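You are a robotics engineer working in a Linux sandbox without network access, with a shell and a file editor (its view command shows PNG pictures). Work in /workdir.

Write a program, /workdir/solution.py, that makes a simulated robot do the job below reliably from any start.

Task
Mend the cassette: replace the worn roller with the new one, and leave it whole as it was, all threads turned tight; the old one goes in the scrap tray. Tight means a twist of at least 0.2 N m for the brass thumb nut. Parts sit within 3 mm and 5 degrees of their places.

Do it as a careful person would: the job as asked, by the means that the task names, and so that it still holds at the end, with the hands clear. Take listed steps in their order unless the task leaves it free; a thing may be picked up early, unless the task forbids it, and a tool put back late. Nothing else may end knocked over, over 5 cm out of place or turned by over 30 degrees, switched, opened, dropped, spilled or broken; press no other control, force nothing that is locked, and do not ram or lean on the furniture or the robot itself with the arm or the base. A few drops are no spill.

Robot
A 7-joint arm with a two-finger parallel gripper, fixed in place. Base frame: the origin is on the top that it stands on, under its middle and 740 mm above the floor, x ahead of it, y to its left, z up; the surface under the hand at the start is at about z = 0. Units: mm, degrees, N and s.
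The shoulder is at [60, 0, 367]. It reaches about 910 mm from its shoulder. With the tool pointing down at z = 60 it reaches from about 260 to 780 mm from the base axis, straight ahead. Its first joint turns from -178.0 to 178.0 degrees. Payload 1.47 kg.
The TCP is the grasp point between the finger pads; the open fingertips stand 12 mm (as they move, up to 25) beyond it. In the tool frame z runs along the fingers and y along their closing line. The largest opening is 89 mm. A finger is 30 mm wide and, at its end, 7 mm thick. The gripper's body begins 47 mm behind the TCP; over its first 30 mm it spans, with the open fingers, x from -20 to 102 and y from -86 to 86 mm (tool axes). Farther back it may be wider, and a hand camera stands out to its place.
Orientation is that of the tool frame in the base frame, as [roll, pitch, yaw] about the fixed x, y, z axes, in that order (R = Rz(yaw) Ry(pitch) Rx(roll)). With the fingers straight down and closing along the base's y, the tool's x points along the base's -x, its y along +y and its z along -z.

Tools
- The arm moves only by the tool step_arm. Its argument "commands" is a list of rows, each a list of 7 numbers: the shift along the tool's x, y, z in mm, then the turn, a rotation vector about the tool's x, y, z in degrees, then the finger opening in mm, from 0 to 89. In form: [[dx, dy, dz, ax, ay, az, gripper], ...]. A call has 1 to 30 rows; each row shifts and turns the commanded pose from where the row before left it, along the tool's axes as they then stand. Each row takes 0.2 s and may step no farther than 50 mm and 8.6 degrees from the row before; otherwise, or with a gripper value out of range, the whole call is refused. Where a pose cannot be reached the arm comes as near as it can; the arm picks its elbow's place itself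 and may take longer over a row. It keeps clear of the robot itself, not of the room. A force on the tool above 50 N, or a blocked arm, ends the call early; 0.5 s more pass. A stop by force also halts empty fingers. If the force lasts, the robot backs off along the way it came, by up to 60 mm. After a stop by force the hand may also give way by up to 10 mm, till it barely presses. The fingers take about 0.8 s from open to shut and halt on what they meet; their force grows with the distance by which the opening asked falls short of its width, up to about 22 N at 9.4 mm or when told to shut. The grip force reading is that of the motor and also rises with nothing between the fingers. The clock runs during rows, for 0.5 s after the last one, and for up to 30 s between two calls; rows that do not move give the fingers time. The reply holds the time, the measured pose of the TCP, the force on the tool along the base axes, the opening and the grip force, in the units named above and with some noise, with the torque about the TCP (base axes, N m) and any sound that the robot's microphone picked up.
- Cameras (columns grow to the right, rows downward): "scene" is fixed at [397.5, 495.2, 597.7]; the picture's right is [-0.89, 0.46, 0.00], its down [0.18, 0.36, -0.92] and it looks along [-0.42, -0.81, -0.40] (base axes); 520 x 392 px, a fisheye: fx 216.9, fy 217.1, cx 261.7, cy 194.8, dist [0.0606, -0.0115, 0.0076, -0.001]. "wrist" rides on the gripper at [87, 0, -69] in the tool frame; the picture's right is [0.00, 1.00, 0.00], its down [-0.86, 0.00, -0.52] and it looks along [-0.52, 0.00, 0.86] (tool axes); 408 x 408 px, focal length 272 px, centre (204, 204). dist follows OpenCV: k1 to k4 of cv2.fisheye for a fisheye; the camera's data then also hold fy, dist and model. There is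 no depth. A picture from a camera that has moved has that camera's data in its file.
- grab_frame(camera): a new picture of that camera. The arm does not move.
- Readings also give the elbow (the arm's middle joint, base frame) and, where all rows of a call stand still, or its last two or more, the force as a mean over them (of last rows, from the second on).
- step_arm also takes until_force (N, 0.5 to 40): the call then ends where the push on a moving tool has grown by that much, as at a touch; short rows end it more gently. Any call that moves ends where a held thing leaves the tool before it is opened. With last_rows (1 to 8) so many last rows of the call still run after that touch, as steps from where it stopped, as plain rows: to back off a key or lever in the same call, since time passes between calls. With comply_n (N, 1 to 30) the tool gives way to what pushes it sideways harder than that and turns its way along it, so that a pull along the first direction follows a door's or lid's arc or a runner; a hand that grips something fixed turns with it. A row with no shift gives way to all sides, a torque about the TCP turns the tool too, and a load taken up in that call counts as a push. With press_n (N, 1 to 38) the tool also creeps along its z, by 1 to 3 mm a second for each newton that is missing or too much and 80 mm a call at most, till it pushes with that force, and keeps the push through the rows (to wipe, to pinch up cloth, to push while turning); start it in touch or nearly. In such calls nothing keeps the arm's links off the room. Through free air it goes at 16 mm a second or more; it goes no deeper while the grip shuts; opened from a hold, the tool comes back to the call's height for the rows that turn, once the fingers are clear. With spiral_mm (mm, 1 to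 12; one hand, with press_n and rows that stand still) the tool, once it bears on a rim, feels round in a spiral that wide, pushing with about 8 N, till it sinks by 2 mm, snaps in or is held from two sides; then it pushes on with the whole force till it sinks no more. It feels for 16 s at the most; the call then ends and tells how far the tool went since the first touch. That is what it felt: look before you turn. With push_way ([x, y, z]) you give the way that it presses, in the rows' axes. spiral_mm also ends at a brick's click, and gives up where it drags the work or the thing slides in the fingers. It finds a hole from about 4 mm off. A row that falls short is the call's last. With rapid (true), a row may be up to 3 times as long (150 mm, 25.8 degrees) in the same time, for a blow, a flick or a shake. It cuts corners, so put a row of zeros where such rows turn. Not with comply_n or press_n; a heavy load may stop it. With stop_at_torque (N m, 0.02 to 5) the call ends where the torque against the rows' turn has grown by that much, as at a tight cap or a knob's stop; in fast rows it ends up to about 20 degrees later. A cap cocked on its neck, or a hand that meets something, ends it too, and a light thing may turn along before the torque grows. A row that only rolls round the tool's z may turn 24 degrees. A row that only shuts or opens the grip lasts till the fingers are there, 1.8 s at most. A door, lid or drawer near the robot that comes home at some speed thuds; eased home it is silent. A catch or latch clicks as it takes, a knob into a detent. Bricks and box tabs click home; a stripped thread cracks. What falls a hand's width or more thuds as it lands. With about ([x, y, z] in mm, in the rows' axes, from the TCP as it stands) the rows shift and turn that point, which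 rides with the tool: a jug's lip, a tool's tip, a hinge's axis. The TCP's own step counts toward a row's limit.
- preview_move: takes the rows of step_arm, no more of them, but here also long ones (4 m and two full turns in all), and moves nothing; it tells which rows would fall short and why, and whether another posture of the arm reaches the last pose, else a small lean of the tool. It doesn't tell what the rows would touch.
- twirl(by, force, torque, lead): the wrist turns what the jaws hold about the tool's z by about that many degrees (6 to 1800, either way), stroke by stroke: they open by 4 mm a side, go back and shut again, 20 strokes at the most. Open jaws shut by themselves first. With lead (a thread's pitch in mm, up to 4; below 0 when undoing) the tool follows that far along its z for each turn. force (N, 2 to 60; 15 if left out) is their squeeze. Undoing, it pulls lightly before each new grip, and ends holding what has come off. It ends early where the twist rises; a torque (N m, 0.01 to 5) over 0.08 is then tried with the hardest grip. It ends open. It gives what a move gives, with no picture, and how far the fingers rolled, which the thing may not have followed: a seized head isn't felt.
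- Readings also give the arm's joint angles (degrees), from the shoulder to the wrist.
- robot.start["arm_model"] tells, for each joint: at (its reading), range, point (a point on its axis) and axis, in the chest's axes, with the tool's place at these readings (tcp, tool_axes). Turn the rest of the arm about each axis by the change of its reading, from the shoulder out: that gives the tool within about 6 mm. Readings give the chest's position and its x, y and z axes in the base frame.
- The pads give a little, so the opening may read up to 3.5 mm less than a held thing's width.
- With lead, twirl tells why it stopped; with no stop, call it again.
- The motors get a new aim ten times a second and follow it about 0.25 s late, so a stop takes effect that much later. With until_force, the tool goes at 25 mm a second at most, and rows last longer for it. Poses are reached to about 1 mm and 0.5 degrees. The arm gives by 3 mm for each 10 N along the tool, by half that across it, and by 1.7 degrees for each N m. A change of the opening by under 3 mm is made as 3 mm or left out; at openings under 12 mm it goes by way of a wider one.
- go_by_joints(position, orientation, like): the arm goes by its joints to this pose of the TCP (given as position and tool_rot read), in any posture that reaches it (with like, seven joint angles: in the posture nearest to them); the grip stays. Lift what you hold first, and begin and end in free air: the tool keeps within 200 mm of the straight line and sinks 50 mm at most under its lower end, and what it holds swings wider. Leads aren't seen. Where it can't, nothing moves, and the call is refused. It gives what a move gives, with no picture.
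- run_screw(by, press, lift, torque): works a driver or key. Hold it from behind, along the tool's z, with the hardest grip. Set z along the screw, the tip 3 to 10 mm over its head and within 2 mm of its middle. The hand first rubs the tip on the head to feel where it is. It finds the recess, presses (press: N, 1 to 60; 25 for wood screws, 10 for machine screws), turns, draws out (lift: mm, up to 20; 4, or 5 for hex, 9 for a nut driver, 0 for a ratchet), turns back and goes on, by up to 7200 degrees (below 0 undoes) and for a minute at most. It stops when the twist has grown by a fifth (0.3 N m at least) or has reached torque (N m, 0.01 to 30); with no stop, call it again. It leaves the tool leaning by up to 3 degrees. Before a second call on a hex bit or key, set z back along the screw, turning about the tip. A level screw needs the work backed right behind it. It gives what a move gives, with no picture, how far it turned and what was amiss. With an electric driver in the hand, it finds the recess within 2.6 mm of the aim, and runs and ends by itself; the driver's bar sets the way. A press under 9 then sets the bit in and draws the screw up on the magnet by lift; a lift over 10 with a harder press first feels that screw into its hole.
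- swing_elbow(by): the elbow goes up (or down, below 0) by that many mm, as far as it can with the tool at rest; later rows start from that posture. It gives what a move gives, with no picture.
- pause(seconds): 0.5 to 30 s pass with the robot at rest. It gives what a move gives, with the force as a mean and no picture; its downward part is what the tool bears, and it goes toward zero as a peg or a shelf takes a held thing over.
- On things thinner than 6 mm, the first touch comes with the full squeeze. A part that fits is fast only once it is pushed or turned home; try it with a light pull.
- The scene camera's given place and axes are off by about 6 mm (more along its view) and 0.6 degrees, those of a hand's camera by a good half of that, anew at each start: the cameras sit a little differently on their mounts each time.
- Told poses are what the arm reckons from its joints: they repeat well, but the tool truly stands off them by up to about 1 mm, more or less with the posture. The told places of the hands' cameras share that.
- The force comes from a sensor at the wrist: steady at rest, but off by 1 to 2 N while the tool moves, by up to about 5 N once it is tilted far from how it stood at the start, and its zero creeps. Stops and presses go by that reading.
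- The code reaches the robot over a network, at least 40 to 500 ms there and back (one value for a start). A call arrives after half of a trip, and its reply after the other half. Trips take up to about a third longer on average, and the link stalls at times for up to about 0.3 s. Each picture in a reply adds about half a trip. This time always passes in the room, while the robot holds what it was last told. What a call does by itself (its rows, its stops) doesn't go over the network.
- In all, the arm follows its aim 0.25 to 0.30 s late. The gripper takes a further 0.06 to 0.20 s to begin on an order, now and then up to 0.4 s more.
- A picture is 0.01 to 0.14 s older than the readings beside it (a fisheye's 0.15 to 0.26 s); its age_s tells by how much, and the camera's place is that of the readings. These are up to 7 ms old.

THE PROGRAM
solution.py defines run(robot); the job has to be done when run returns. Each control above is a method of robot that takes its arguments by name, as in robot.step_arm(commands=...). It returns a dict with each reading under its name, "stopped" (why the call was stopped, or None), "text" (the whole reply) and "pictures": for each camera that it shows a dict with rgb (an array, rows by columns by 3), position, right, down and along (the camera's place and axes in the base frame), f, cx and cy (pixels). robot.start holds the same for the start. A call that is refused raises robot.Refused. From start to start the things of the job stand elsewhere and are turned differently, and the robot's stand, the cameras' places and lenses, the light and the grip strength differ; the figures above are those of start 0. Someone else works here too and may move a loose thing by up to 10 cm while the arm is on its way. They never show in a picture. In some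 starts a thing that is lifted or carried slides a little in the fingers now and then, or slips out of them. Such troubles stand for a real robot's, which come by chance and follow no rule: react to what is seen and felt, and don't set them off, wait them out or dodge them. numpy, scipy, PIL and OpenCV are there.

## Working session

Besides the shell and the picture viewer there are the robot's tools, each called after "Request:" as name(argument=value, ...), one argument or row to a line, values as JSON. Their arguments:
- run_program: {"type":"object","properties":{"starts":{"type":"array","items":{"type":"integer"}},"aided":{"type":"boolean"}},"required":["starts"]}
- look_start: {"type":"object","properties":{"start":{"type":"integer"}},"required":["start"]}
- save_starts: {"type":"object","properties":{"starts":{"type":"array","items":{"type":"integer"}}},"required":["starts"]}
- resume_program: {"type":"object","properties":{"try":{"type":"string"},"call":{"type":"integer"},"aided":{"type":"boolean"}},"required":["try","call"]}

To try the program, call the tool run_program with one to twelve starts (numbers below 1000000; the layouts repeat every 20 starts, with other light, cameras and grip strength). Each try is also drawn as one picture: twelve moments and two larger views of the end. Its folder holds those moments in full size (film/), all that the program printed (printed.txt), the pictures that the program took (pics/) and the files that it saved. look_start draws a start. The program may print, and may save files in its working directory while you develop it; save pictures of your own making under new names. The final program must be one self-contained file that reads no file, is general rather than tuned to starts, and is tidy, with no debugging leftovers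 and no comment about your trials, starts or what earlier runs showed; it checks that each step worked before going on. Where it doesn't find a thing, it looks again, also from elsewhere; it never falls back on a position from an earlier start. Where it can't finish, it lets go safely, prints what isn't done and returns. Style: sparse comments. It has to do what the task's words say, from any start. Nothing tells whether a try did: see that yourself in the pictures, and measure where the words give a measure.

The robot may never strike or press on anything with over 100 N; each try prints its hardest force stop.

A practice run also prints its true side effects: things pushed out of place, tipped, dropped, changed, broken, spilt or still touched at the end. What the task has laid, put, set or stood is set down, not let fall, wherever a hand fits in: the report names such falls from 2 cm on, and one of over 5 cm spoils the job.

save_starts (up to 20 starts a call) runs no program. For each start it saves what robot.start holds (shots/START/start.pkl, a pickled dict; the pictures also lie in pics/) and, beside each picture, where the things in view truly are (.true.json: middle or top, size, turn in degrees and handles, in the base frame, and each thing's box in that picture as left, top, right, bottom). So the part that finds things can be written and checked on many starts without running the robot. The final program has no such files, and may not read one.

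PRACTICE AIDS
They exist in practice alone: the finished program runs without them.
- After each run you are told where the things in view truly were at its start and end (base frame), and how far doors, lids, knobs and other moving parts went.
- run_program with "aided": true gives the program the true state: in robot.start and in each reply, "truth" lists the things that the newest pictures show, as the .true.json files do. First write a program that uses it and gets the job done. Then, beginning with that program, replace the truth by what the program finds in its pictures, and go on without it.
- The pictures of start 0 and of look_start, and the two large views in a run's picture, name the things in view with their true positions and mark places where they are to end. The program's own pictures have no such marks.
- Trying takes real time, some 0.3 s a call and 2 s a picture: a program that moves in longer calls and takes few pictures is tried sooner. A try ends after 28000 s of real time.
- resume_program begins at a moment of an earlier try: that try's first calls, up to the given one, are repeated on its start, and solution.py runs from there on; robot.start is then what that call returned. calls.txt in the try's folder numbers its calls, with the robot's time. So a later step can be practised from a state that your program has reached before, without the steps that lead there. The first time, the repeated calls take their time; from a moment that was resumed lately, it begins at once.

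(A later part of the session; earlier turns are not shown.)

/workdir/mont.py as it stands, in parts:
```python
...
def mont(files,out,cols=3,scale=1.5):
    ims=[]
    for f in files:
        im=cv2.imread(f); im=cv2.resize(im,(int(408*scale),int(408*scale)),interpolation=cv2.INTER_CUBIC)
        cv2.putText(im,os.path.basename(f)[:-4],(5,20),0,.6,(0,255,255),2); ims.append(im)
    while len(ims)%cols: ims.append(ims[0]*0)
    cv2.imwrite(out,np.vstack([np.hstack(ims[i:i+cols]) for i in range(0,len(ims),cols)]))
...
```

View /workdir/runs/026_start218/film.png

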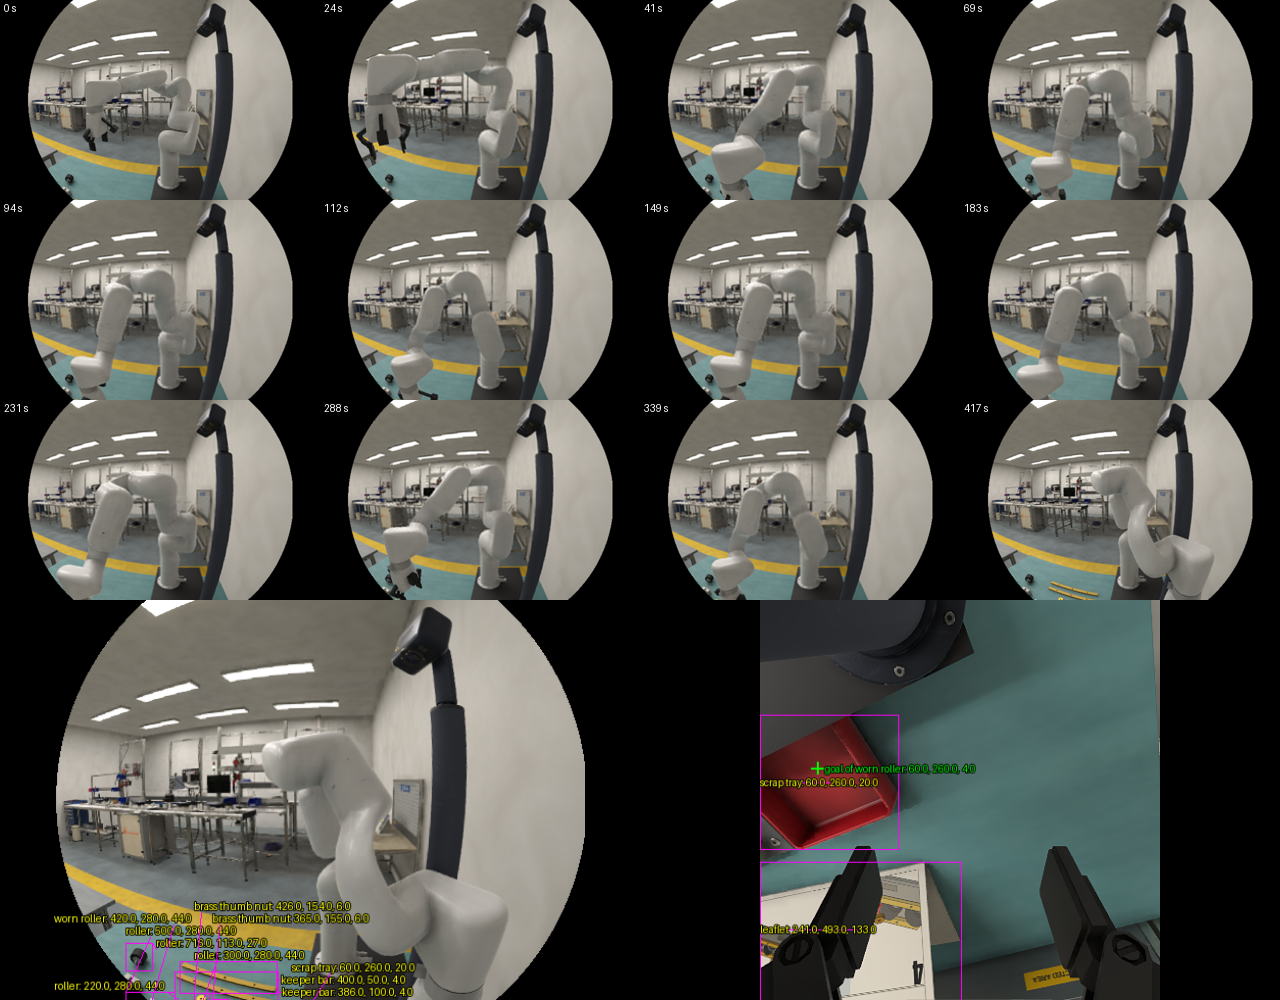

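```bash
cd /workdir && cat src/b_parts.py
```

```text
@dataclass(frozen=True, eq=False)
class Kind:
    """A sort of part. Its frame lies at its middle, with z up and y along the fingers' closing line."""
    body: np.ndarray      # points that span its shape
    outlines: list        # edges that show when it lies flat: (points, shade, sign)
    colour: str           # the colour class it is sought by
    shows: tuple          # a colour class and the least share of it in its outline
    shape: object         # its template from above
    half: tuple
    rest: float           # height of its middle when it lies flat
    face: float           # height of the template over its middle
    yaws: tuple = (0,)
    axis: int = 0         # the axis that tells how it lies
    hold: float = 0.0     # height of the TCP over its middle in a grip
    width: float = 0.0
    engage: float = 0.0   # depth to which it enters its seat
    play: tuple = ()      # shift along and across the fingers and pitch that still let it be seated
    marks: tuple = ()     # further edges that show in the hand


DISC = np.vstack([ring(13.9, (0, 0, z), count=48) for z in (-5.6, 5.6)])
NUT = Kind(DISC, [(DISC[48:], 'warm', 1), (ring(3.2, (0, 0, 6)), 'light', -1)], 'brass', ('brass', 0.5),
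           disc_shape(12, 9, 8), (14, 14), rest=6, face=6, axis=2, hold=21.3, width=27.2, engage=6, play=(9, 6, 6))
UPTURNED = [(ring(13.9, (0, 0, 2), count=48), 'warm', 1), NUT.outlines[1], (ring(8.1, (0, 0, 6), count=36), 'light', 1)]
PLANK = grid(np.linspace(-165, 165, 23), (-9, 9), (-4, 4))
BAR = Kind(PLANK, [(PLANK, 'warm', 1), (ring(3.6, (0, 0, 4)), 'light', -1)], 'yellow', ('yellow', 0.6),
           box_shape(165, 9, 8, 10), (165, 9), rest=4, face=4, yaws=tuple(range(0, 180, 3)), hold=23, width=18,
           engage=20, play=(12, 6, 12))
TREAD = np.vstack([ring(radius, (x, 0, 0), 0, 48) for x, radius in ((-18, 25), (-16, 27), (16, 27), (18, 25))])
ROLLER = Kind(TREAD, [(TREAD, 'grey', 1)], 'black', ('black', 0.45), disc_shape(19, 26, 12), (34, 27),
              rest=ROLLER_RADIUS, face=0, hold=15, width=53.6, engage=10, play=(9, 9, 12),
              marks=((ring(16.2, (18.3, 0, 0), 0, 48), 'light', 1),))
WORN = replace(ROLLER, colour='plain', shows=('red', 0.04))
BOX = np.vstack([ring(8, corner) for corner in grid((-57, 57), (-57, 57), (-20, 20))])
TRAY = Kind(BOX, [(BOX, 'red', 1)], 'red', ('red', 0.4), box_shape(60, 60, 20, 15), (65, 65),
            rest=20, face=20, yaws=tuple(range(0, 90, 6)))
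TRAY_FLOOR = 4.0


@dataclass(eq=False)
class Part:
    name: str
    kind: Kind
    frame: np.ndarray = None
    seat: np.ndarray = None

    @property
    def body(self):
        return apply(self.frame, self.kind.body)


def coloured_like(kind, views, frame):
    name, least = kind.shows
    inside = [view.silhouette(apply(frame, 0.9 * kind.body)) for view in views]
    hits, seen = (sum((view.mask[key] * area).sum() for view, area in zip(views, inside)) for key in (name, 'seen'))
    return hits > least * seen


def locate(kind, views, near, radius, allowed):
    """The pose of the part of this kind that lies flat on the table nearest to a pose on it, or None."""
    span = kind.half[0] + 45
    plan = Plan(flat(*near[:2, 3], near[2, 3] + kind.rest + kind.face), radius + span, 2.5 if radius < 200 else 4.0)
    share = plan.share(views, kind.colour)[0]
    found = []
    for score, guess in plan.peaks(share, kind.shape, span, kind.yaws, count=8, spacing=min(kind.half) + 15):
        if score < 0.35 or apart(guess, near) > radius or not allowed(guess):
            continue
        if kind is BAR:
            guess = centre_bar(views, guess)
        leeway = (8, 8, 0.05, 0, 0, 0 if kind is NUT else 12)
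        fits = [fit_outlines(views, kind.outlines, guess @ flat(0, 0, -kind.face, turn), leeway, (8, 6, 4, 2.5, 2))
                for turn in (range(0, 180, 30) if kind.body is TREAD else (0,))]
        frame, met = max(fits, key=lambda fit: fit[1].sum())
        if met.min() > 0.35 and met.mean() > (0.62 if len(views) == 1 else 0.53) and allowed(frame) and coloured_like(kind, views, frame):
            found.append(frame)
    return min(found, key=lambda frame: apart(frame, near), default=None)


def centre_bar(views, guess):
    """Shifts the pose of a bar's top along it to where its three holes and its ends match best."""
    xs = np.arange(-330.0, 331.0)
    yellow, seen = np.zeros((2, len(xs)))
    for view in views:
        pixels = view.project(apply(guess, grid(xs, np.arange(-5, 5.1), (0,))).reshape(len(xs), -1, 3))
        visible = sample(view.mask['seen'], pixels).min(axis=1) > 0.99
        warm = sample(view.shade['warm'], pixels).clip(0, None).mean(axis=1)
        yellow += visible * warm / np.maximum(cv2.medianBlur(warm.clip(0, 255).astype(np.uint8), 21)[:, 0], 40)
        seen += visible
    yellow /= np.maximum(seen, 1)

    def mismatch(shift):
        model = 1.0 * (np.abs(xs - shift) < 165)
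        for x in (-PIN_X, 0, PIN_X):
            model[np.abs(xs - shift - x) < 3] = 0.6
        return ((yellow - model) ** 2)[seen > 0].sum()

    return guess @ flat(min(np.arange(-150.0, 151.0), key=mismatch), 0, 0)


def lumps(views, colour, near, radius, solids):
    """The clusters of space over the table that show the colour in most views, as point sets."""
    plans = [Plan(flat(*near[:2, 3], near[2, 3] + z), radius, 4.0) for z in range(2, 100, 4)]
    shares, counts = np.swapaxes([plan.share([view.without(solids, plan.frame[2, 3] + 8) for view in views], colour)
                                  for plan in plans], 0, 1)
    labels, count = ndimage.label((shares > 0.6) & (shares * counts > 1.6))
    points = np.array([plan.points for plan in plans])
    sizes = np.bincount(labels.ravel())[1:]
    return [points[labels == k + 1] for k in np.argsort(-sizes)[:12] if sizes[k] >= 15]


def ways_to_lie(kind, lump):
    """Poses from which a part is fitted to a lump."""
    middle = lump.mean(axis=0)
    if kind is BAR:
        along = np.linalg.svd(lump - middle, full_matrices=False)[2][0]
        frame = flat(*middle, np.degrees(np.arctan2(along[1], along[0]))) @ pose(
            turn=(0, -np.degrees(np.arcsin(along[2])), 0))
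        low, high = np.percentile((lump - middle) @ along, (0.5, 99.5))
        shifts = [(low + high) / 2] if high - low > 305 else [low + 165, high - 165] if high - low > 120 else []
        return [frame @ pose((shift, 0, z), (roll, 0, 0))
                for shift in shifts for z in (0, -12) for roll in (0, 45, 90, 135)]
    slants = [(0, 0)] + [(40, yaw) for yaw in range(0, 360, 45)] + [(90, yaw) for yaw in range(0, 180, 30)]
    upright = pose(turn=(0, 0 if kind is NUT else -90, 0))
    return [flat(*middle, yaw) @ pose(turn=(0, slant, 0)) @ upright for slant, yaw in slants]


def locate_anyhow(kind, views, near, radius, known, solids, allowed):
    """The pose of a part that may lie in any way, from views all round it, or None.
    The known parts and the solids may hide some of it."""
    whole = [(kind.body, *kind.outlines[0][1:])]
    free = (8, 8, 8) + {NUT: (20, 20, 0), BAR: (20, 4, 3)}.get(kind, (0, 20, 20))

    def fit(outlines, start, leeway):
        frame, met = fit_outlines(views, outlines, start, leeway, (10, 7, 4, 2.5, 2))
        lowest = apply(frame, kind.body)[:, 2].min() - near[2, 3]
        if met.min() < 0.25 or not -5 < lowest < 80 or not allowed(frame):
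            return 0.0, frame
        clear = [view.without(known + solids, frame[2, 3] + 10) for view in views]
        in_clear = fit_outlines(clear, outlines, frame, np.zeros(6), (2,))[1]
        return coloured_like(kind, clear, frame) * (met.mean() + 2 * in_clear.mean()) / 3, frame

    fits = []
    for lump in lumps([view.without(known) for view in views], kind.colour, near, radius, solids):
        middle = pose(lump.mean(axis=0))
        if allowed(middle):
            fits += [fit(whole, start, free) for start in ways_to_lie(kind, lump)]
            if kind is NUT:
                fits += [fit(face, middle, (8, 8, 8, 0, 0, 0)) for face in (NUT.outlines, UPTURNED[:2])]
    score, best = max(fits, key=lambda found: found[0], default=(0.0, None))
    if score < 0.55:
        return None
    if kind is NUT:
        level_score, level = max((fit(face, flat(*best[:3, 3]), (3, 3, 5, 0, 0, 0))
                                  for face in (NUT.outlines, UPTURNED[:2])), key=lambda found: found[0])
    else:
        level_score, level = fit(whole, flat(*best[:2, 3], near[2, 3] + kind.rest, yaw_of(best)), (3, 3, 0.05, 0, 0, 5))
    return level if level_score > score - 0.2 else best


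def worn_slot(views, cassette):
    """The place along the cassette of the roller that is not plain black, or None."""
    shares = []
    for x in SLOTS:
        plan = Plan(cassette @ flat(x, 0, AXLE_Z + ROLLER_RADIUS - 1), 14, 2.0)
        shares.append(plan.share(views, 'red')[0].mean() + 0.3 * (1 - plan.share(views, 'black')[0].mean()))
    first, second = np.sort(shares)[::-1][:2]
    return SLOTS[int(np.argmax(shares))] if first > second + 0.08 else None


def cassette_solids(cassette, slots):
    """The walls and the rollers at these slots, as point sets."""
    walls = [grid((-172, 172), (y - 9.5, y + 9.5), range(2, int(WALL_TOP) + 1, 4)) for y in (-BAR_Y, BAR_Y)]
    rollers = [apply(flat(slot, 0, AXLE_Z, 90), TREAD) for slot in slots]
    return [apply(cassette, points) for points in walls + rollers]


def cassette_height(points, slots):
    """The height of the cassette without bars and nuts, under points given in its frame."""
    x, y = points[..., 0], np.abs(points[..., 1])
    heights = [PLATE_TOP * ((np.abs(x) < 192) & (y < 57)),
               WALL_TOP * ((np.abs(x) < 172) & (np.abs(y - BAR_Y) < 10.5)),
               BAR_TOP * (np.hypot(np.abs(x) - PIN_X, y - BAR_Y) < 4),
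               NUT_TOP * (np.hypot(x, y - BAR_Y) < 5)]
    for slot in slots:
        squared = ROLLER_RADIUS ** 2 - (x - slot) ** 2
        heights.append((AXLE_Z + np.sqrt(np.abs(squared))) * ((squared > 0) & (y < 20)))
    return np.max(heights, axis=0)


class Ground:
    """A map round the cassette: where the mat is bare, and how far off the big things stand."""

    def __init__(self, views, cassette):
        self.plan = plan = Plan(cassette, 650, 5.0)
        stand = (np.abs(plan.points[..., :2]) < STAND_HALF).all(axis=2)
        mat = ndimage.median_filter(plan.share(views, 'mat')[0] > 0.1, 5) & ~stand
        self.from_cassette = np.maximum(np.abs(plan.x) - CASSETTE_HALF[0], np.abs(plan.y) - CASSETTE_HALF[1])
        self.bare = mat & (self.from_cassette > 25)
        other = ~mat & (self.from_cassette > 10) & (plan.share(views, 'red')[0] < 0.3)
        big = cv2.morphologyEx(other.astype(np.uint8), cv2.MORPH_OPEN,
                               cv2.getStructuringElement(cv2.MORPH_ELLIPSE, (19, 19))) | stand
        self.room = (cv2.distanceTransform(1 - big, cv2.DIST_L2, 5)
                     - cv2.distanceTransform(big, cv2.DIST_L2, 5)) * plan.cell
        self.reach = self.distance_to(pose(SHOULDER))

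    def distance_to(self, frame):
        return np.linalg.norm(self.plan.points[..., :2] - frame[:2, 3], axis=2)

    def at(self, layer, points):
        cells = (apply(inverse(self.plan.frame), points)[:, :2] - self.plan.axis[0]) / self.plan.cell
        return sample(layer.astype(np.float32), np.clip(cells, 0, len(layer) - 1)[None])[0]

    def cheapest(self, cost):
        at = np.unravel_index(cost.argmin(), cost.shape)
        return self.plan.frame @ flat(self.plan.x[at], self.plan.y[at], 0)

    def post_near(self, place):
        """The nearest place in reach over which the hand has room to turn right round."""
        cramped = np.maximum(135 - self.room, 0) + np.maximum(np.abs(self.reach - 495) - 225, 0)
        return self.cheapest(self.distance_to(place) + 5 * cramped)

    def place_for(self, kind, near, others, margins=(28, 18)):
        """The pose of a part lying parallel to the cassette on bare mat, clear of the other parts."""
        plan, reach, bare = self.plan, self.reach, self.bare.astype(np.uint8)
        for other in others:
            cells = (apply(inverse(plan.frame), other.body)[:, :2] - plan.axis[0]) / plan.cell
            cv2.fillConvexPoly(bare, cv2.convexHull(cells.round().astype(np.int32)), 0)
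        cost = self.distance_to(near) + 4 * (
            np.maximum(150 - self.room, 0) + np.maximum(reach - 650, 0) + np.maximum(340 - reach, 0))
        for margin in margins:
            size = [2 * int((half + margin) / plan.cell) + 1 for half in kind.half[::-1]]
            fits = (cv2.erode(bare, np.ones(size), borderValue=0) > 0) & (reach > 240) & (reach < 700)
            if fits.any():
                return self.cheapest(np.where(fits, cost, np.inf)) @ flat(0, 0, kind.rest)
        raise Failed('there is no bare place to put a part down')
```

```bash
cd /workdir && ls runs/026_start218/pics | tail -14; cat t_post.py; cat tl.py; cat src/z_dev.py; cat mont.py
```

```text
208_wrist.json
208_wrist.png
210_wrist.json
210_wrist.png
220_wrist.json
220_wrist.png
226_wrist.json
226_wrist.png
228_wrist.json
228_wrist.png
230_wrist.json
230_wrist.png
232_wrist.json
232_wrist.png
from t_ground import *
ims=[]
for run in sys.argv[1:]:
    c,log,cam,cas,wide,close=setup(run)
    g=Ground(wide,cas)
    P=Plan(flat(300,200,0),650,2.5)
    pts=P.points.reshape(-1,3)
    room=np.concatenate([g.at(g.room,pts[k:k+30000]) for k in range(0,len(pts),30000)]).reshape(P.x.shape)
    bare=np.concatenate([g.at(g.bare,pts[k:k+30000]) for k in range(0,len(pts),30000)]).reshape(P.x.shape)
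    im=np.dstack([bare*120,bare*160+(np.abs(room-120)<2)*90,(room<0)*200]).astype(np.uint8)
    px=lambda f:(int((f[0,3]-300+650)/2.5),int((f[1,3]-200+650)/2.5))
    for x in (0,220,-220,440,-440):
        for y in (0,-180,180,-360,360):
            p=cas@flat(x,y,0); q=g.post_near(p)
            if apart(p,q)<130: cv2.line(im,px(p),px(q),(255,255,255)); cv2.circle(im,px(q),4,(0,255,255),-1)
    cv2.circle(im,px(flat(0,0,0)),5,(255,255,255),-1)
    im=im[::-1].copy(); cv2.putText(im,run+' room %.0f'%g.at(g.room,cas[None,:3,3])[0],(5,15),0,.5,(0,255,255)); ims.append(im)
while len(ims)%3: ims.append(ims[0]*0)
cv2.imwrite('tmp/m.png',np.vstack([np.hstack(ims[i:i+3]) for i in range(0,len(ims),3)]))
import sys,pickle,time,json,glob; sys.path.insert(0,'src')
import numpy as np,cv2
np.set_printoptions(precision=2,suppress=True,linewidth=200)
def load(run,n):
    b=f'runs/{run}/pics/{n:03d}_wrist'
    d=json.load(open(b+'.json')); d['rgb']=cv2.imread(b+'.png')[...,::-1].copy(); return d
def nums(run): return [int(f.split('/')[-1].split('_')[0]) for f in sorted(glob.glob(f'runs/{run}/pics/*wrist.png'))]
def calls(run):
    c=pickle.load(open(f'runs/{run}/calls.pkl','rb'))
    for _,_,r in c:
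        for k,v in (r.get('pictures') or {}).items():
            if v['rgb'].ndim!=3: v['rgb']=cv2.imdecode(v['rgb'],1)
    return c


# ---- dev hooks ----
import pickle as _pickle, time as _time, traceback as _tb, sys as _sys
np.set_printoptions(precision=2, suppress=True, linewidth=250)
_LOG = []
_INJECT = {}
_SEED = 0
_UPTURN = False
def _log(*a):
    with open('log.txt', 'a') as f: print(*a, file=f)
class _Spy:
    def __init__(s, robot):
        s._r = robot; s.start = robot.start; s.Refused = robot.Refused; s.calls = [('start', {}, robot.start)]; s.truth = None; s.truths = []
        s.job = None; s.budget = None; s.count = {}; s.rng = np.random.default_rng(int(robot.start['pictures']['wrist']['rgb'].sum()) + _SEED)
    def inject(s, name, kw):
        arm = s.job.arm if s.job else None
        if not _INJECT or arm is None or name != 'step_arm': return None
        if arm.load is None:
            s.budget = None; return None
        if s.budget is None:
            key = (arm.load, s.job.phase); n = s.count.get(key, 0)
            p = _INJECT.get(arm.load.name.split()[-1], 0) if n == 0 else 0
            s.count[key] = n + 1
            s.budget = (s.rng.uniform(5, 130) if s.job.phase == 'off' or s.rng.random() < 0.3 else -s.rng.uniform(3, 110)) if s.rng.random() < p else 1e9
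        rows = kw['commands']; frame = arm.aim.copy()
        for k, row in enumerate(rows):
            before = frame; frame = frame @ pose(row[:3], row[3:6]); length = np.linalg.norm(row[:3])
            if s.budget >= 0:
                hit = s.budget < length; part = s.budget / max(length, 1e-9); s.budget -= length
            else:
                d0, d1 = (np.linalg.norm((f @ held_pose(*s.job.held))[:3, 3] - arm.load.seat[:3, 3]) - 12 for f in (before, frame))
                hit = d1 < -s.budget; part = np.clip((d0 + s.budget) / max(d0 - d1, 1e-9), 0, 1)
            if hit:
                s.budget = 1e9; w = min(arm.load_width + 8, 89)
                k2 = max(k - 1, 0)
                new = rows[:k2] + [r[:6] + [w] for r in rows[k2:k + 2]] + [[0] * 6 + [w]] * 2
                s._r.step_arm(commands=new[:30], **({'until_force': kw['until_force']} if 'until_force' in kw else {}))
                r = dict(s._r.step_arm(commands=[[0, 0, -12, 0, 0, 0, w], [0] * 6 + [w]]))
                r['width'] = 0.0; r['stopped'] = 'INJECTED drop'; kw.pop('until_force', None)
                _log('INJECT', arm.load.name, s.job.phase, 'at', s.job.local(before @ held_pose(*s.job.held)).round() * (1, s.job.free_side, 1))
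                arm.doubt = 1; s.force_told = True
                return r
    def __getattr__(s, name):
        def call(**kw):
            fr = _sys._getframe(1); names = []
            while fr and len(names) < 7:
                if fr.f_code.co_name not in ('run', 'line', '_w', '_arun2', '_sight2', '_park2', '_put_on2', 'take_from_seat', 'look_over', '<lambda>', 'steps', 'bring', 'attempt', '<genexpr>', '<listcomp>', 'take_off', 'put_on', '<module>') and fr.f_globals is globals(): names.append(fr.f_code.co_name)
                fr = fr.f_back
            r = s.inject(name, kw) or getattr(s._r, name)(**kw)
            keep = dict(r)
            if 'pictures' in r and r['pictures']:
                keep['pictures'] = {k: {**v, 'rgb': cv2.imencode('.png', v['rgb'])[1]} for k, v in r['pictures'].items()}
            s.calls.append((name, kw, keep))
            n = len(s.calls) - 1; where = '<'.join(names)
            if name == 'grab_frame':
                s.truth = r.get('truth'); s.truths = (s.truths + [s.truth or []])[-4:]
                _log(n, 'PIC', where, [(t['name'][:6], t['centre'], t['yaw'], t['tilt']) for t in (s.truth or []) if 'centre' in t and t['name'].startswith(('brass', 'keeper', 'worn', 'roller')) and t['name'] != 'roller stand' and not (t['name'] == 'roller' and t['centre'][2] == 44)] if 'around' not in where else '')
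            elif 'position' in r:
                _log(n, 't%.0f' % r['time'], where, len(kw.get('commands', [])), r['position'], r['tool_rot'], 'F', r.get('mean force', r['wrist_force']), 'M', r['moment'][2], 'w', r['width'], r['grip_force'], 'j', [int(j) for j in r['joint angles']], (r['stopped'] or '')[:110], *[l for l in r['text'].split('\n') if 'sound' in l.lower() or 'heard' in l.lower()])
            else:
                _log(n, name, where, r['text'][:400])
            return r
        return call
def _fmt(x):
    if isinstance(x, np.ndarray) and x.shape == (4, 4): return '<%s y%.1f X%s Z%s>' % (x[:3, 3].round(1), yaw_of(x), x[:3, 0], x[:3, 2]) if x[2, 2] < 0.999 and x[2, 2] > -0.999 else '<%s y%.1f>' % (x[:3, 3].round(1), yaw_of(x))
    if isinstance(x, Part): return x.name
    if isinstance(x, (tuple, list)): return '(' + ','.join(_fmt(y) for y in x[:4]) + ')'
    if isinstance(x, float): return '%.2f' % x
    return type(x).__name__ if isinstance(x, (View, Kind)) or callable(x) else str(x)
def _wrap(cls, name):
    f = getattr(cls, name)
    def _w(self, *a, **k):
        t = _time.process_time()
        try: r = f(self, *a, **k)
        except Exception as e:
            _log('  ##', name, _fmt(a[:1]), 'RAISED', repr(e)); raise
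        _log('  ##', name, _fmt(a[:1]), '->', _fmt(r), 'held', _fmt(getattr(self, 'held', None)), 'cpu %.1f' % (_time.process_time() - t))
        return r
    setattr(cls, name, _w)
for _n in 'touch_nut spot sight search close_on lift measure_held lower insert unscrew screw_on tighten attempt tray_is_filled free_place inspect drag turn_over room_to_lean'.split():
    if hasattr(Job, _n): _wrap(Job, _n)
_init = Job.__init__
def _init2(self, robot):
    _init(self, robot); robot.job = self; self.phase = 'off'
Job.__init__ = _init2
_put_on = Job.put_on
def _put_on2(self, *a):
    self.phase = 'on'; return _put_on(self, *a)
Job.put_on = _put_on2
_park = Job.park
def _park2(self, part):
    if _UPTURN and part is self.nuts[0] and not getattr(self, 'flipped', False):
        self.flipped = True; self.measure_held(part); self.turn_over(part); self.find(part); return True
    return _park(self, part)
Job.park = _park2
_arun = Arm.run
def _arun2(self, *a, **k):
    try: return _arun(self, *a, **k)
    except Dropped:
        if self.reading['stopped'] == 'INJECTED drop': self.aim = self.pose
        raise
Arm.run = _arun2
_sight = Job.sight
def _sight2(self, part, views, near):
    r = _sight(self, part, views, near)
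    T = [t for t in (self.robot.truth or []) if 'centre' in t and t['name'].split()[-1] == part.name.split()[-1] and (t['name'] == 'worn roller') == (part.kind is WORN)]
    T = [t for t in T if self.may_be(part, pose(t['centre'])) and not (t['name'] == 'roller' and abs(t['centre'][2] - 44) < 1 and abs(self.local(pose(t['centre']))[0] - self.slot) > 20)]
    _log('SIGHT', len(self.robot.calls) - 1, part.name, 'truth', [((self.local(pose(t['centre'])) * (1, self.free_side, 1)).round().tolist(), round(wrap(t['yaw'] - yaw_of(self.cassette))), t['tilt']) for t in T], 'err', None if r is None else min([(r[:3, 3] - t['centre']).round(1).tolist() for t in T] or [[]], key=np.linalg.norm))
    _SIGHTS.append(dict(n=len(self.robot.calls) - 1, name=part.name, near=near, truth=T, mount=self.camera.mount, cassette=self.cassette, slot=self.slot, others=[(o.name, o.frame) for o in self.others(part)], room=self.ground.room.astype(np.float16)))
    return r
_SIGHTS = []
Job.sight = _sight2
_run = run
def run(robot):
    spy = _Spy(robot)
    try:
        _run(spy)
    except Exception:
        _log(_tb.format_exc()); print(_tb.format_exc()[-600:])
    finally:
        _pickle.dump(spy.calls, open('calls.pkl', 'wb')); _pickle.dump(_SIGHTS, open('sights.pkl', 'wb'))
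import sys,cv2,numpy as np,glob,os
def mont(files,out,cols=3,scale=1.5):
    ims=[]
    for f in files:
        im=cv2.imread(f); im=cv2.resize(im,(int(408*scale),int(408*scale)),interpolation=cv2.INTER_CUBIC)
        cv2.putText(im,os.path.basename(f)[:-4],(5,20),0,.6,(0,255,255),2); ims.append(im)
    while len(ims)%cols: ims.append(ims[0]*0)
    cv2.imwrite(out,np.vstack([np.hstack(ims[i:i+cols]) for i in range(0,len(ims),cols)]))
if __name__=='__main__':
    d=sys.argv[1]; a,b=int(sys.argv[2]),int(sys.argv[3])
    cols=int(sys.argv[4]) if len(sys.argv)>4 else 3; sc=float(sys.argv[5]) if len(sys.argv)>5 else 1.5
    fs=sorted(glob.glob(d+'/pics/*wrist.png')); print(len(fs))
    mont(fs[a:b],'tmp/m.png',cols,sc)
```

```bash
cd /workdir && cat src/a_vision.py
```

```text
"""Replaces the worn roller of the cassette, seeing with the wrist camera. Units: mm, degrees, N."""
from contextlib import suppress
from copy import copy
from dataclasses import dataclass, replace

import cv2
import numpy as np
from scipy import ndimage
from scipy.optimize import least_squares
from scipy.spatial.transform import Rotation

# The cassette's frame has x along the bars and its origin on the table, between the studs.
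BAR_Y, PIN_X = 32.0, 100.0
PLATE_TOP, WALL_TOP, BAR_TOP, NUT_TOP = 8.0, 50.0, 58.0, 70.0
AXLE_Z, SLOTS, ROLLER_RADIUS = 44.0, (-140.0, -60.0, 60.0, 140.0), 27.0
CASSETTE_HALF = (200.0, 55.0)

# The robot stands on a raised plate that overhangs the table.
SHOULDER, STAND_HALF = np.array([60.0, 0.0, 367.0]), (142.0, 222.0)


class Failed(Exception):
    """The job cannot go on."""


class Dropped(Exception):
    """The part has left the fingers."""


def pose(position=(0, 0, 0), turn=(0, 0, 0)):
    """A 4 x 4 pose from a position and a rotation vector."""
    result = np.eye(4)
    result[:3, :3] = Rotation.from_rotvec(np.radians(turn)).as_matrix()
    result[:3, 3] = position
    return result


def flat(x, y, z, yaw=0.0):
    return pose((x, y, z), (0, 0, yaw))


def inverse(frame):
    return np.linalg.inv(frame)


def apply(frame, points):
    return np.asarray(points, float) @ frame[:3, :3].T + frame[:3, 3]


def apart(first, second):
    """The level distance between two poses."""
    return np.hypot(*(first - second)[:2, 3])


def yaw_of(frame):
    return np.degrees(np.arctan2(frame[1, 0], frame[0, 0]))


def turn_of(frame):
    return np.degrees(Rotation.from_matrix(frame[:3, :3]).as_rotvec())


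def wrap(angle, period=360.0):
    return (angle + period / 2) % period - period / 2


def ring(radius, centre, axis=2, count=24):
    angles = np.arange(count) * 2 * np.pi / count
    points = np.column_stack([radius * np.cos(angles), radius * np.sin(angles), np.zeros(count)])
    return np.roll(points, axis + 1, axis=1) + centre


def grid(xs, ys, zs):
    return np.stack(np.meshgrid(xs, ys, zs, indexing='ij'), -1).reshape(-1, 3).astype(float)


def sample(image, pixels):
    pixels = np.clip(pixels, -10, 10000).astype(np.float32)
    return cv2.remap(image, pixels[..., 0], pixels[..., 1], cv2.INTER_LINEAR)


class Camera:
    """What is learned about the wrist camera: its colour balance, mount and the fingers' place."""

    def __init__(self, pictures):
        stack = np.array([picture['rgb'] for picture in pictures], np.float32)
        brightest = cv2.GaussianBlur(stack.max(axis=(0, 3)), (0, 0), 1.5)
        dark = brightest < 0.55 * np.median(brightest)
        dark[:len(dark) * 11 // 20] = False
        grey = stack[:, cv2.erode(dark.astype(np.uint8), np.ones((7, 7))) > 0].mean(axis=(0, 1))
        self.gain = grey.mean() / grey
        self.fingers = cv2.dilate(dark.astype(np.uint8), np.ones((13, 13))) > 0
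        self.mount = np.eye(4)


class View:
    """One picture with its camera pose, colour classes and the shades that edges are sought in."""

    def __init__(self, picture, camera, hidden=None):
        self.camera = camera
        axes = np.column_stack([picture[key] for key in ('right', 'down', 'along')])
        self.told = pose(picture['position'], np.degrees(Rotation.from_matrix(axes).as_rotvec()))
        self.f = picture['f']
        self.centre = np.array([picture['cx'], picture['cy']]) - 0.5
        rgb = picture['rgb'].astype(np.float32) * camera.gain
        rgb *= 130 / np.percentile(rgb[:240, :, 1], 70)
        r, g, b = cv2.split(cv2.GaussianBlur(rgb, (0, 0), 0.7))
        self.shade = {'warm': r - b, 'red': r - g, 'grey': r - (g + b) / 2, 'light': r}
        green, blue = np.log((g + 4) / (r + 4)), np.log((b + 4) / (g + 4))
        classes = {
            'seen': np.ones(r.shape, bool),
            'mat': (green > 0.2) & (np.abs(blue) < 0.2),
            'yellow': (blue < -0.35) & (green > -0.55) & (green < 0.05),
            'red': (green < -0.6) & (blue > -0.3),
            'black': (np.abs(green) < 0.15) & (np.abs(blue) < 0.2) & (g < 75),
        }
        classes['brass'] = classes['yellow'] | ((blue < -0.05) & (green < 0.1) & (g > 170))
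        classes['thing'] = ~classes['mat']
        classes['plain'] = classes['thing'] & ~classes['red']
        clear = ~(camera.fingers if hidden is None else hidden)
        self.mask = {name: (mask & clear).astype(np.float32) for name, mask in classes.items()}

    @property
    def pose(self):
        return self.told @ self.camera.mount

    def project(self, points, mount=None):
        local = apply(inverse(self.pose if mount is None else self.told @ mount), points)
        return self.centre + self.f * local[..., :2] / np.maximum(local[..., 2:], 1.0)

    def silhouette(self, points):
        image = np.zeros(self.mask['seen'].shape, np.uint8)
        corners = np.clip(self.project(points), -9000, 9000).round().astype(np.int32)
        return cv2.fillConvexPoly(image, cv2.convexHull(corners), 1)

    def without(self, bodies, level=-1000.0):
        """A copy that is blind where these point sets are, as far as they stand above the level."""
        covered = sum((self.silhouette(points[points[:, 2] > level]) for points in bodies if points[:, 2].max() > level),
                      np.zeros_like(self.mask['seen']))
        clear = cv2.dilate(covered, np.ones((5, 5))) == 0
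        view = copy(self)
        view.mask = {name: mask * clear for name, mask in self.mask.items()}
        return view


class Plan:
    """A square of a level plane, on which the pictures are laid out as seen from above."""

    def __init__(self, frame, half, cell):
        self.frame, self.cell = frame, cell
        self.axis = np.arange(-half, half + cell / 2, cell)
        self.x, self.y = np.meshgrid(self.axis, self.axis)
        self.points = apply(frame, np.dstack([self.x, self.y, 0 * self.x]))

    def share(self, views, name):
        """The share of the views that show the class at each cell, and how many views see it."""
        hits, seen = np.zeros((2,) + self.x.shape, np.float32)
        for view in views:
            pixels = view.project(self.points)
            offset = self.points - view.pose[:3, 3]
            steep = np.hypot(offset[..., 0], offset[..., 1]) < -2.0 * offset[..., 2]
            hits += sample(view.mask[name], pixels) * steep
            seen += sample(view.mask['seen'], pixels) * steep
        return hits / np.maximum(seen, 0.5), seen

    def peaks(self, image, shape, half, yaws=(0,), count=1, spacing=40.0):
        """The best (score, pose) of a template; shape(x, y) gives its inside and its surround."""
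        axis = np.arange(-(half // self.cell), half // self.cell + 1) * self.cell
        x, y = np.meshgrid(axis, axis)
        best, best_yaw = np.full(image.shape, -9.0), np.zeros(image.shape)
        for yaw in yaws:
            c, s = np.cos(np.radians(yaw)), np.sin(np.radians(yaw))
            inside, around = shape(c * x + s * y, c * y - s * x)
            kernel = (inside / inside.sum() - around / around.sum()).astype(np.float32)
            score = cv2.filter2D(image, -1, kernel, borderType=cv2.BORDER_CONSTANT)
            best_yaw[score > best] = yaw
            best = np.maximum(best, score)
        found = []
        for _ in range(count):
            at = np.unravel_index(best.argmax(), best.shape)
            found.append((best[at], self.frame @ flat(self.x[at], self.y[at], 0, best_yaw[at])))
            best[np.hypot(self.x - self.x[at], self.y - self.y[at]) < spacing] = -9.0
        return found


def box_shape(half_x, half_y, gap, width):
    def shape(x, y):
        outside = np.maximum(np.abs(x) - half_x, np.abs(y) - half_y)
        return outside <= 0, (outside > gap) & (outside <= gap + width)
    return shape


def disc_shape(radius, gap, width):
    def shape(x, y):
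        outside = np.hypot(x, y) - radius
        return outside <= 0, (outside > gap) & (outside <= gap + width)
    return shape


def bars_shape(x, y):
    inside, around = box_shape(165, 9, 7, 14)(x, np.abs(y) - BAR_Y)
    return inside, around


def find_edges(view, frame, outline, reach):
    """Seeks the edge across a convex outline: model points, normals, found pixels, contrasts."""
    points, shade, sign = outline
    points = points[apply(inverse(view.pose) @ frame, points)[:, 2] > 25]
    if len(points) < 3:
        return None
    corners = view.project(apply(frame, points))
    hull = cv2.convexHull(corners.astype(np.float32), returnPoints=False)[:, 0]
    after = np.roll(hull, -1)
    sides = corners[after] - corners[hull]
    lengths = np.linalg.norm(sides, axis=1) + 1e-9
    ends = np.cumsum(lengths)
    stations = np.linspace(0, ends[-1], int(np.clip(ends[-1] / 2.5, 16, 800)), endpoint=False)
    side = np.searchsorted(ends, stations, side='right')
    part = (1 - (ends[side] - stations) / lengths[side])[:, None]
    model = points[hull[side]] * (1 - part) + points[after[side]] * part
    normals = sides[side][:, ::-1] * (1, -1) / lengths[side, None]
    pixels = view.project(apply(frame, model))
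    steps = np.arange(-reach - 1.5, reach + 1.6, 0.5)
    lines = pixels[:, None] + normals[:, None] * steps[:, None]
    clear = sample(view.mask['seen'], lines).min(axis=1) > 0.99
    if not clear.any():
        return None
    profiles = sign * sample(view.shade[shade], lines[clear])
    drop = profiles[:, :-4] - profiles[:, 4:]
    steps = steps[2:-2]
    at = (drop * np.exp(-0.3 * (steps / reach) ** 2))[:, 1:-1].argmax(axis=1) + 1
    before, peak, beyond = (drop[np.arange(len(at)), at + k] for k in (-1, 0, 1))
    shift = steps[at] + 0.25 * np.clip((beyond - before) / np.maximum(2 * peak - before - beyond, 1e-3), -1, 1)
    return model[clear], normals[clear], pixels[clear] + normals[clear] * shift[:, None], peak


def fit_outlines(views, outlines, start, leeway, reaches=(6, 4, 2.5, 2)):
    """Fits a pose to the edges in the views. leeway is the doubt in its own three shifts and
    turns. Gives the pose and, for each outline, the share of its edge that was met."""
    leeway, change = np.asarray(leeway, float), np.zeros(6)

    def moved(by):
        return start @ pose(by[:3] * leeway[:3], by[3:] * leeway[3:])

    def misses(by):
        frame = moved(by)
        return np.concatenate([((view.project(apply(frame, model)) - found) * normals).sum(axis=1)
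                               for _, view, (model, normals, found, _) in edges])

    for reach in reaches:
        edges = [(k, view, find_edges(view, moved(change), outline, reach))
                 for view in views for k, outline in enumerate(outlines)]
        edges = [edge for edge in edges if edge[2] is not None]
        if not edges:
            return start, np.zeros(len(outlines))
        contrast = np.concatenate([edge[2][3] for edge in edges])
        trust = np.clip(contrast / 20, 0, 1) ** 2
        miss = misses(change)
        slopes = np.column_stack([(misses(change + 1e-3 * step) - miss) / 1e-3 for step in np.eye(6)])
        step = np.zeros(6)
        for scale in np.geomspace(reach, reach / 4, 5):
            weights = trust / (1 + ((miss + slopes @ step) / scale) ** 2) ** 2
            step = -np.linalg.solve(slopes.T @ (slopes * weights[:, None]) + np.eye(6),
                                    slopes.T @ (miss * weights) + change)
        change = change + step
    met = (np.abs(misses(change)) < 1.2) & (contrast > 7)
    owner = np.concatenate([np.full(len(edge[2][3]), edge[0]) for edge in edges])
    return moved(change), np.array([met[owner == k].sum() / max((owner == k).sum(), 12)
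                                    for k in range(len(outlines))])


def find_hole(view, frame, reach):
    """The middle of a round hole in a yellow face, within reach of the frame, or None."""
    plan = Plan(frame, reach + 9, 0.5)
    pixels = view.project(plan.points)
    warm = sample(view.shade['warm'], pixels) * (sample(view.mask['seen'], pixels) > 0.99)
    soft = cv2.GaussianBlur(warm, (0, 0), 2)
    around = np.min([np.roll(soft, np.round(12 * step[:2]).astype(int), (0, 1)) for step in ring(1, 0, count=12)], axis=0)
    depth = (around - soft) / (np.maximum(around, 0) + 15)
    depth[np.hypot(plan.x, plan.y) > reach] = 0
    at = np.unravel_index(depth.argmax(), depth.shape)
    if depth[at] < 0.25:
        return None
    middle = np.array([plan.x[at], plan.y[at]])
    basis = np.dstack([np.ones_like(warm), plan.x, plan.y])
    for _ in range(4):
        distance = np.hypot(plan.x - middle[0], plan.y - middle[1])
        rim = (distance > 5) & (distance < 6.5)
        face = basis @ np.linalg.lstsq(basis[rim], warm[rim], rcond=None)[0]
        weight = np.clip(0.8 - warm / np.maximum(face, 5), 0, 0.5) * (distance < 5.5)
        if weight.sum() < 10:
            return None
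        middle = np.array([(weight * plan.x).sum(), (weight * plan.y).sum()]) / weight.sum()
    return apply(frame, (*middle, 0))


def find_cassette(views):
    """A rough pose from the two yellow bars, with its score."""
    plan = Plan(flat(0, 0, BAR_TOP - 2), 950, 5.0)
    score, frame = plan.peaks(plan.share(views, 'yellow')[0], bars_shape, 195, np.arange(0, 180, 4))[0]
    plan = Plan(frame, 220, 2.0)
    score, frame = plan.peaks(plan.share(views, 'yellow')[0], bars_shape, 195, np.arange(-3, 3.1, 0.5))[0]
    return score, flat(*frame[:2, 3], 0, yaw_of(frame))


MARKS = np.array([(x, y, BAR_TOP if x else NUT_TOP) for y in (-BAR_Y, BAR_Y) for x in (-PIN_X, 0, PIN_X)])


def calibrate(views, camera, cassette):
    """Fits the camera's mount and the cassette's pose to the pins and studs seen in the views."""
    guess = np.zeros(10)
    leeway = np.array([4, 4, 4, 0.4, 0.4, 0.4, 30, 30, 0.1, 10])

    def unpack(values):
        return pose(values[:3], values[3:6]), cassette @ flat(*values[6:])

    def misses(values):
        mount, frame = unpack(values)
        return np.concatenate([(view.project(apply(frame, mark), mount) - pixel) / 0.3
                               for view, mark, pixel in sightings] + [values / leeway])

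    for reach in (14, 4):
        sightings = []
        for view in views:
            for mark in MARKS:
                hole = find_hole(view, unpack(guess)[1] @ pose(mark), reach)
                if hole is not None:
                    sightings.append((view, mark, view.project(hole)))
        if len(sightings) < 2 * len(views):
            return None
        guess = least_squares(misses, guess, loss='soft_l1').x
        camera.mount = unpack(guess)[0]
    return unpack(guess)[1] if np.median(np.abs(misses(guess)[:-10])) < 2 else None
```

```bash
cd /workdir && python3 -c "
from mont import *
d='runs/026_start218/pics/'
mont([d+'%d_wrist.png'%k for k in (220,226,228,230,232)],'tmp/m2.png',3,1.0)" && python3 t_post.py 026_start218 026_start210 026_start214 026_start219 026_start200 026_start213; cat t_ground.py | head -30
```

```text
from t_held import *
def setup(run):
    c,log,cam,cas=camera_of(run)
    end=[int(l.split()[0]) for l in log if 'touch_nut' in l and not l.startswith(' ')][0]
    pre=[View(r['pictures']['wrist'],cam) for i,(n,_,r) in enumerate(c) if n=='grab_frame' and i<end]
    return c,log,cam,cas,[v for v in pre if v.told[2,3]>400],[v for v in pre if v.told[2,3]<400]
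if __name__=='__main__':
    ims=[]
    for run in sys.argv[1:]:
        c,log,cam,cas,wide,close=setup(run)
        g=Ground(wide,cas)
        P=Plan(flat(300,200,0),650,2.5)
        pts=P.points.reshape(-1,3)
        room=np.concatenate([g.at(g.room,pts[k:k+30000]) for k in range(0,len(pts),30000)]).reshape(P.x.shape)
        bare=np.concatenate([g.at(g.bare,pts[k:k+30000]) for k in range(0,len(pts),30000)]).reshape(P.x.shape)
        im=np.dstack([bare*120,bare*160+(np.abs(room-50)<2)*90,(room<0)*200]).astype(np.uint8)
        for x in range(-300,901,100):
            for y in range(-400,801,100): cv2.circle(im,(int((x-300+650)/2.5),int((y-200+650)/2.5)),3 if x==0 and y==0 else 1,(255,255,255),-1)
        im=im[::-1].copy(); cv2.putText(im,run,(5,15),0,.5,(0,255,255)); ims.append(im)
    while len(ims)%2: ims.append(ims[0]*0)
    cv2.imwrite('tmp/m.png',np.vstack([np.hstack(ims[i:i+2]) for i in range(0,len(ims),2)]))
```

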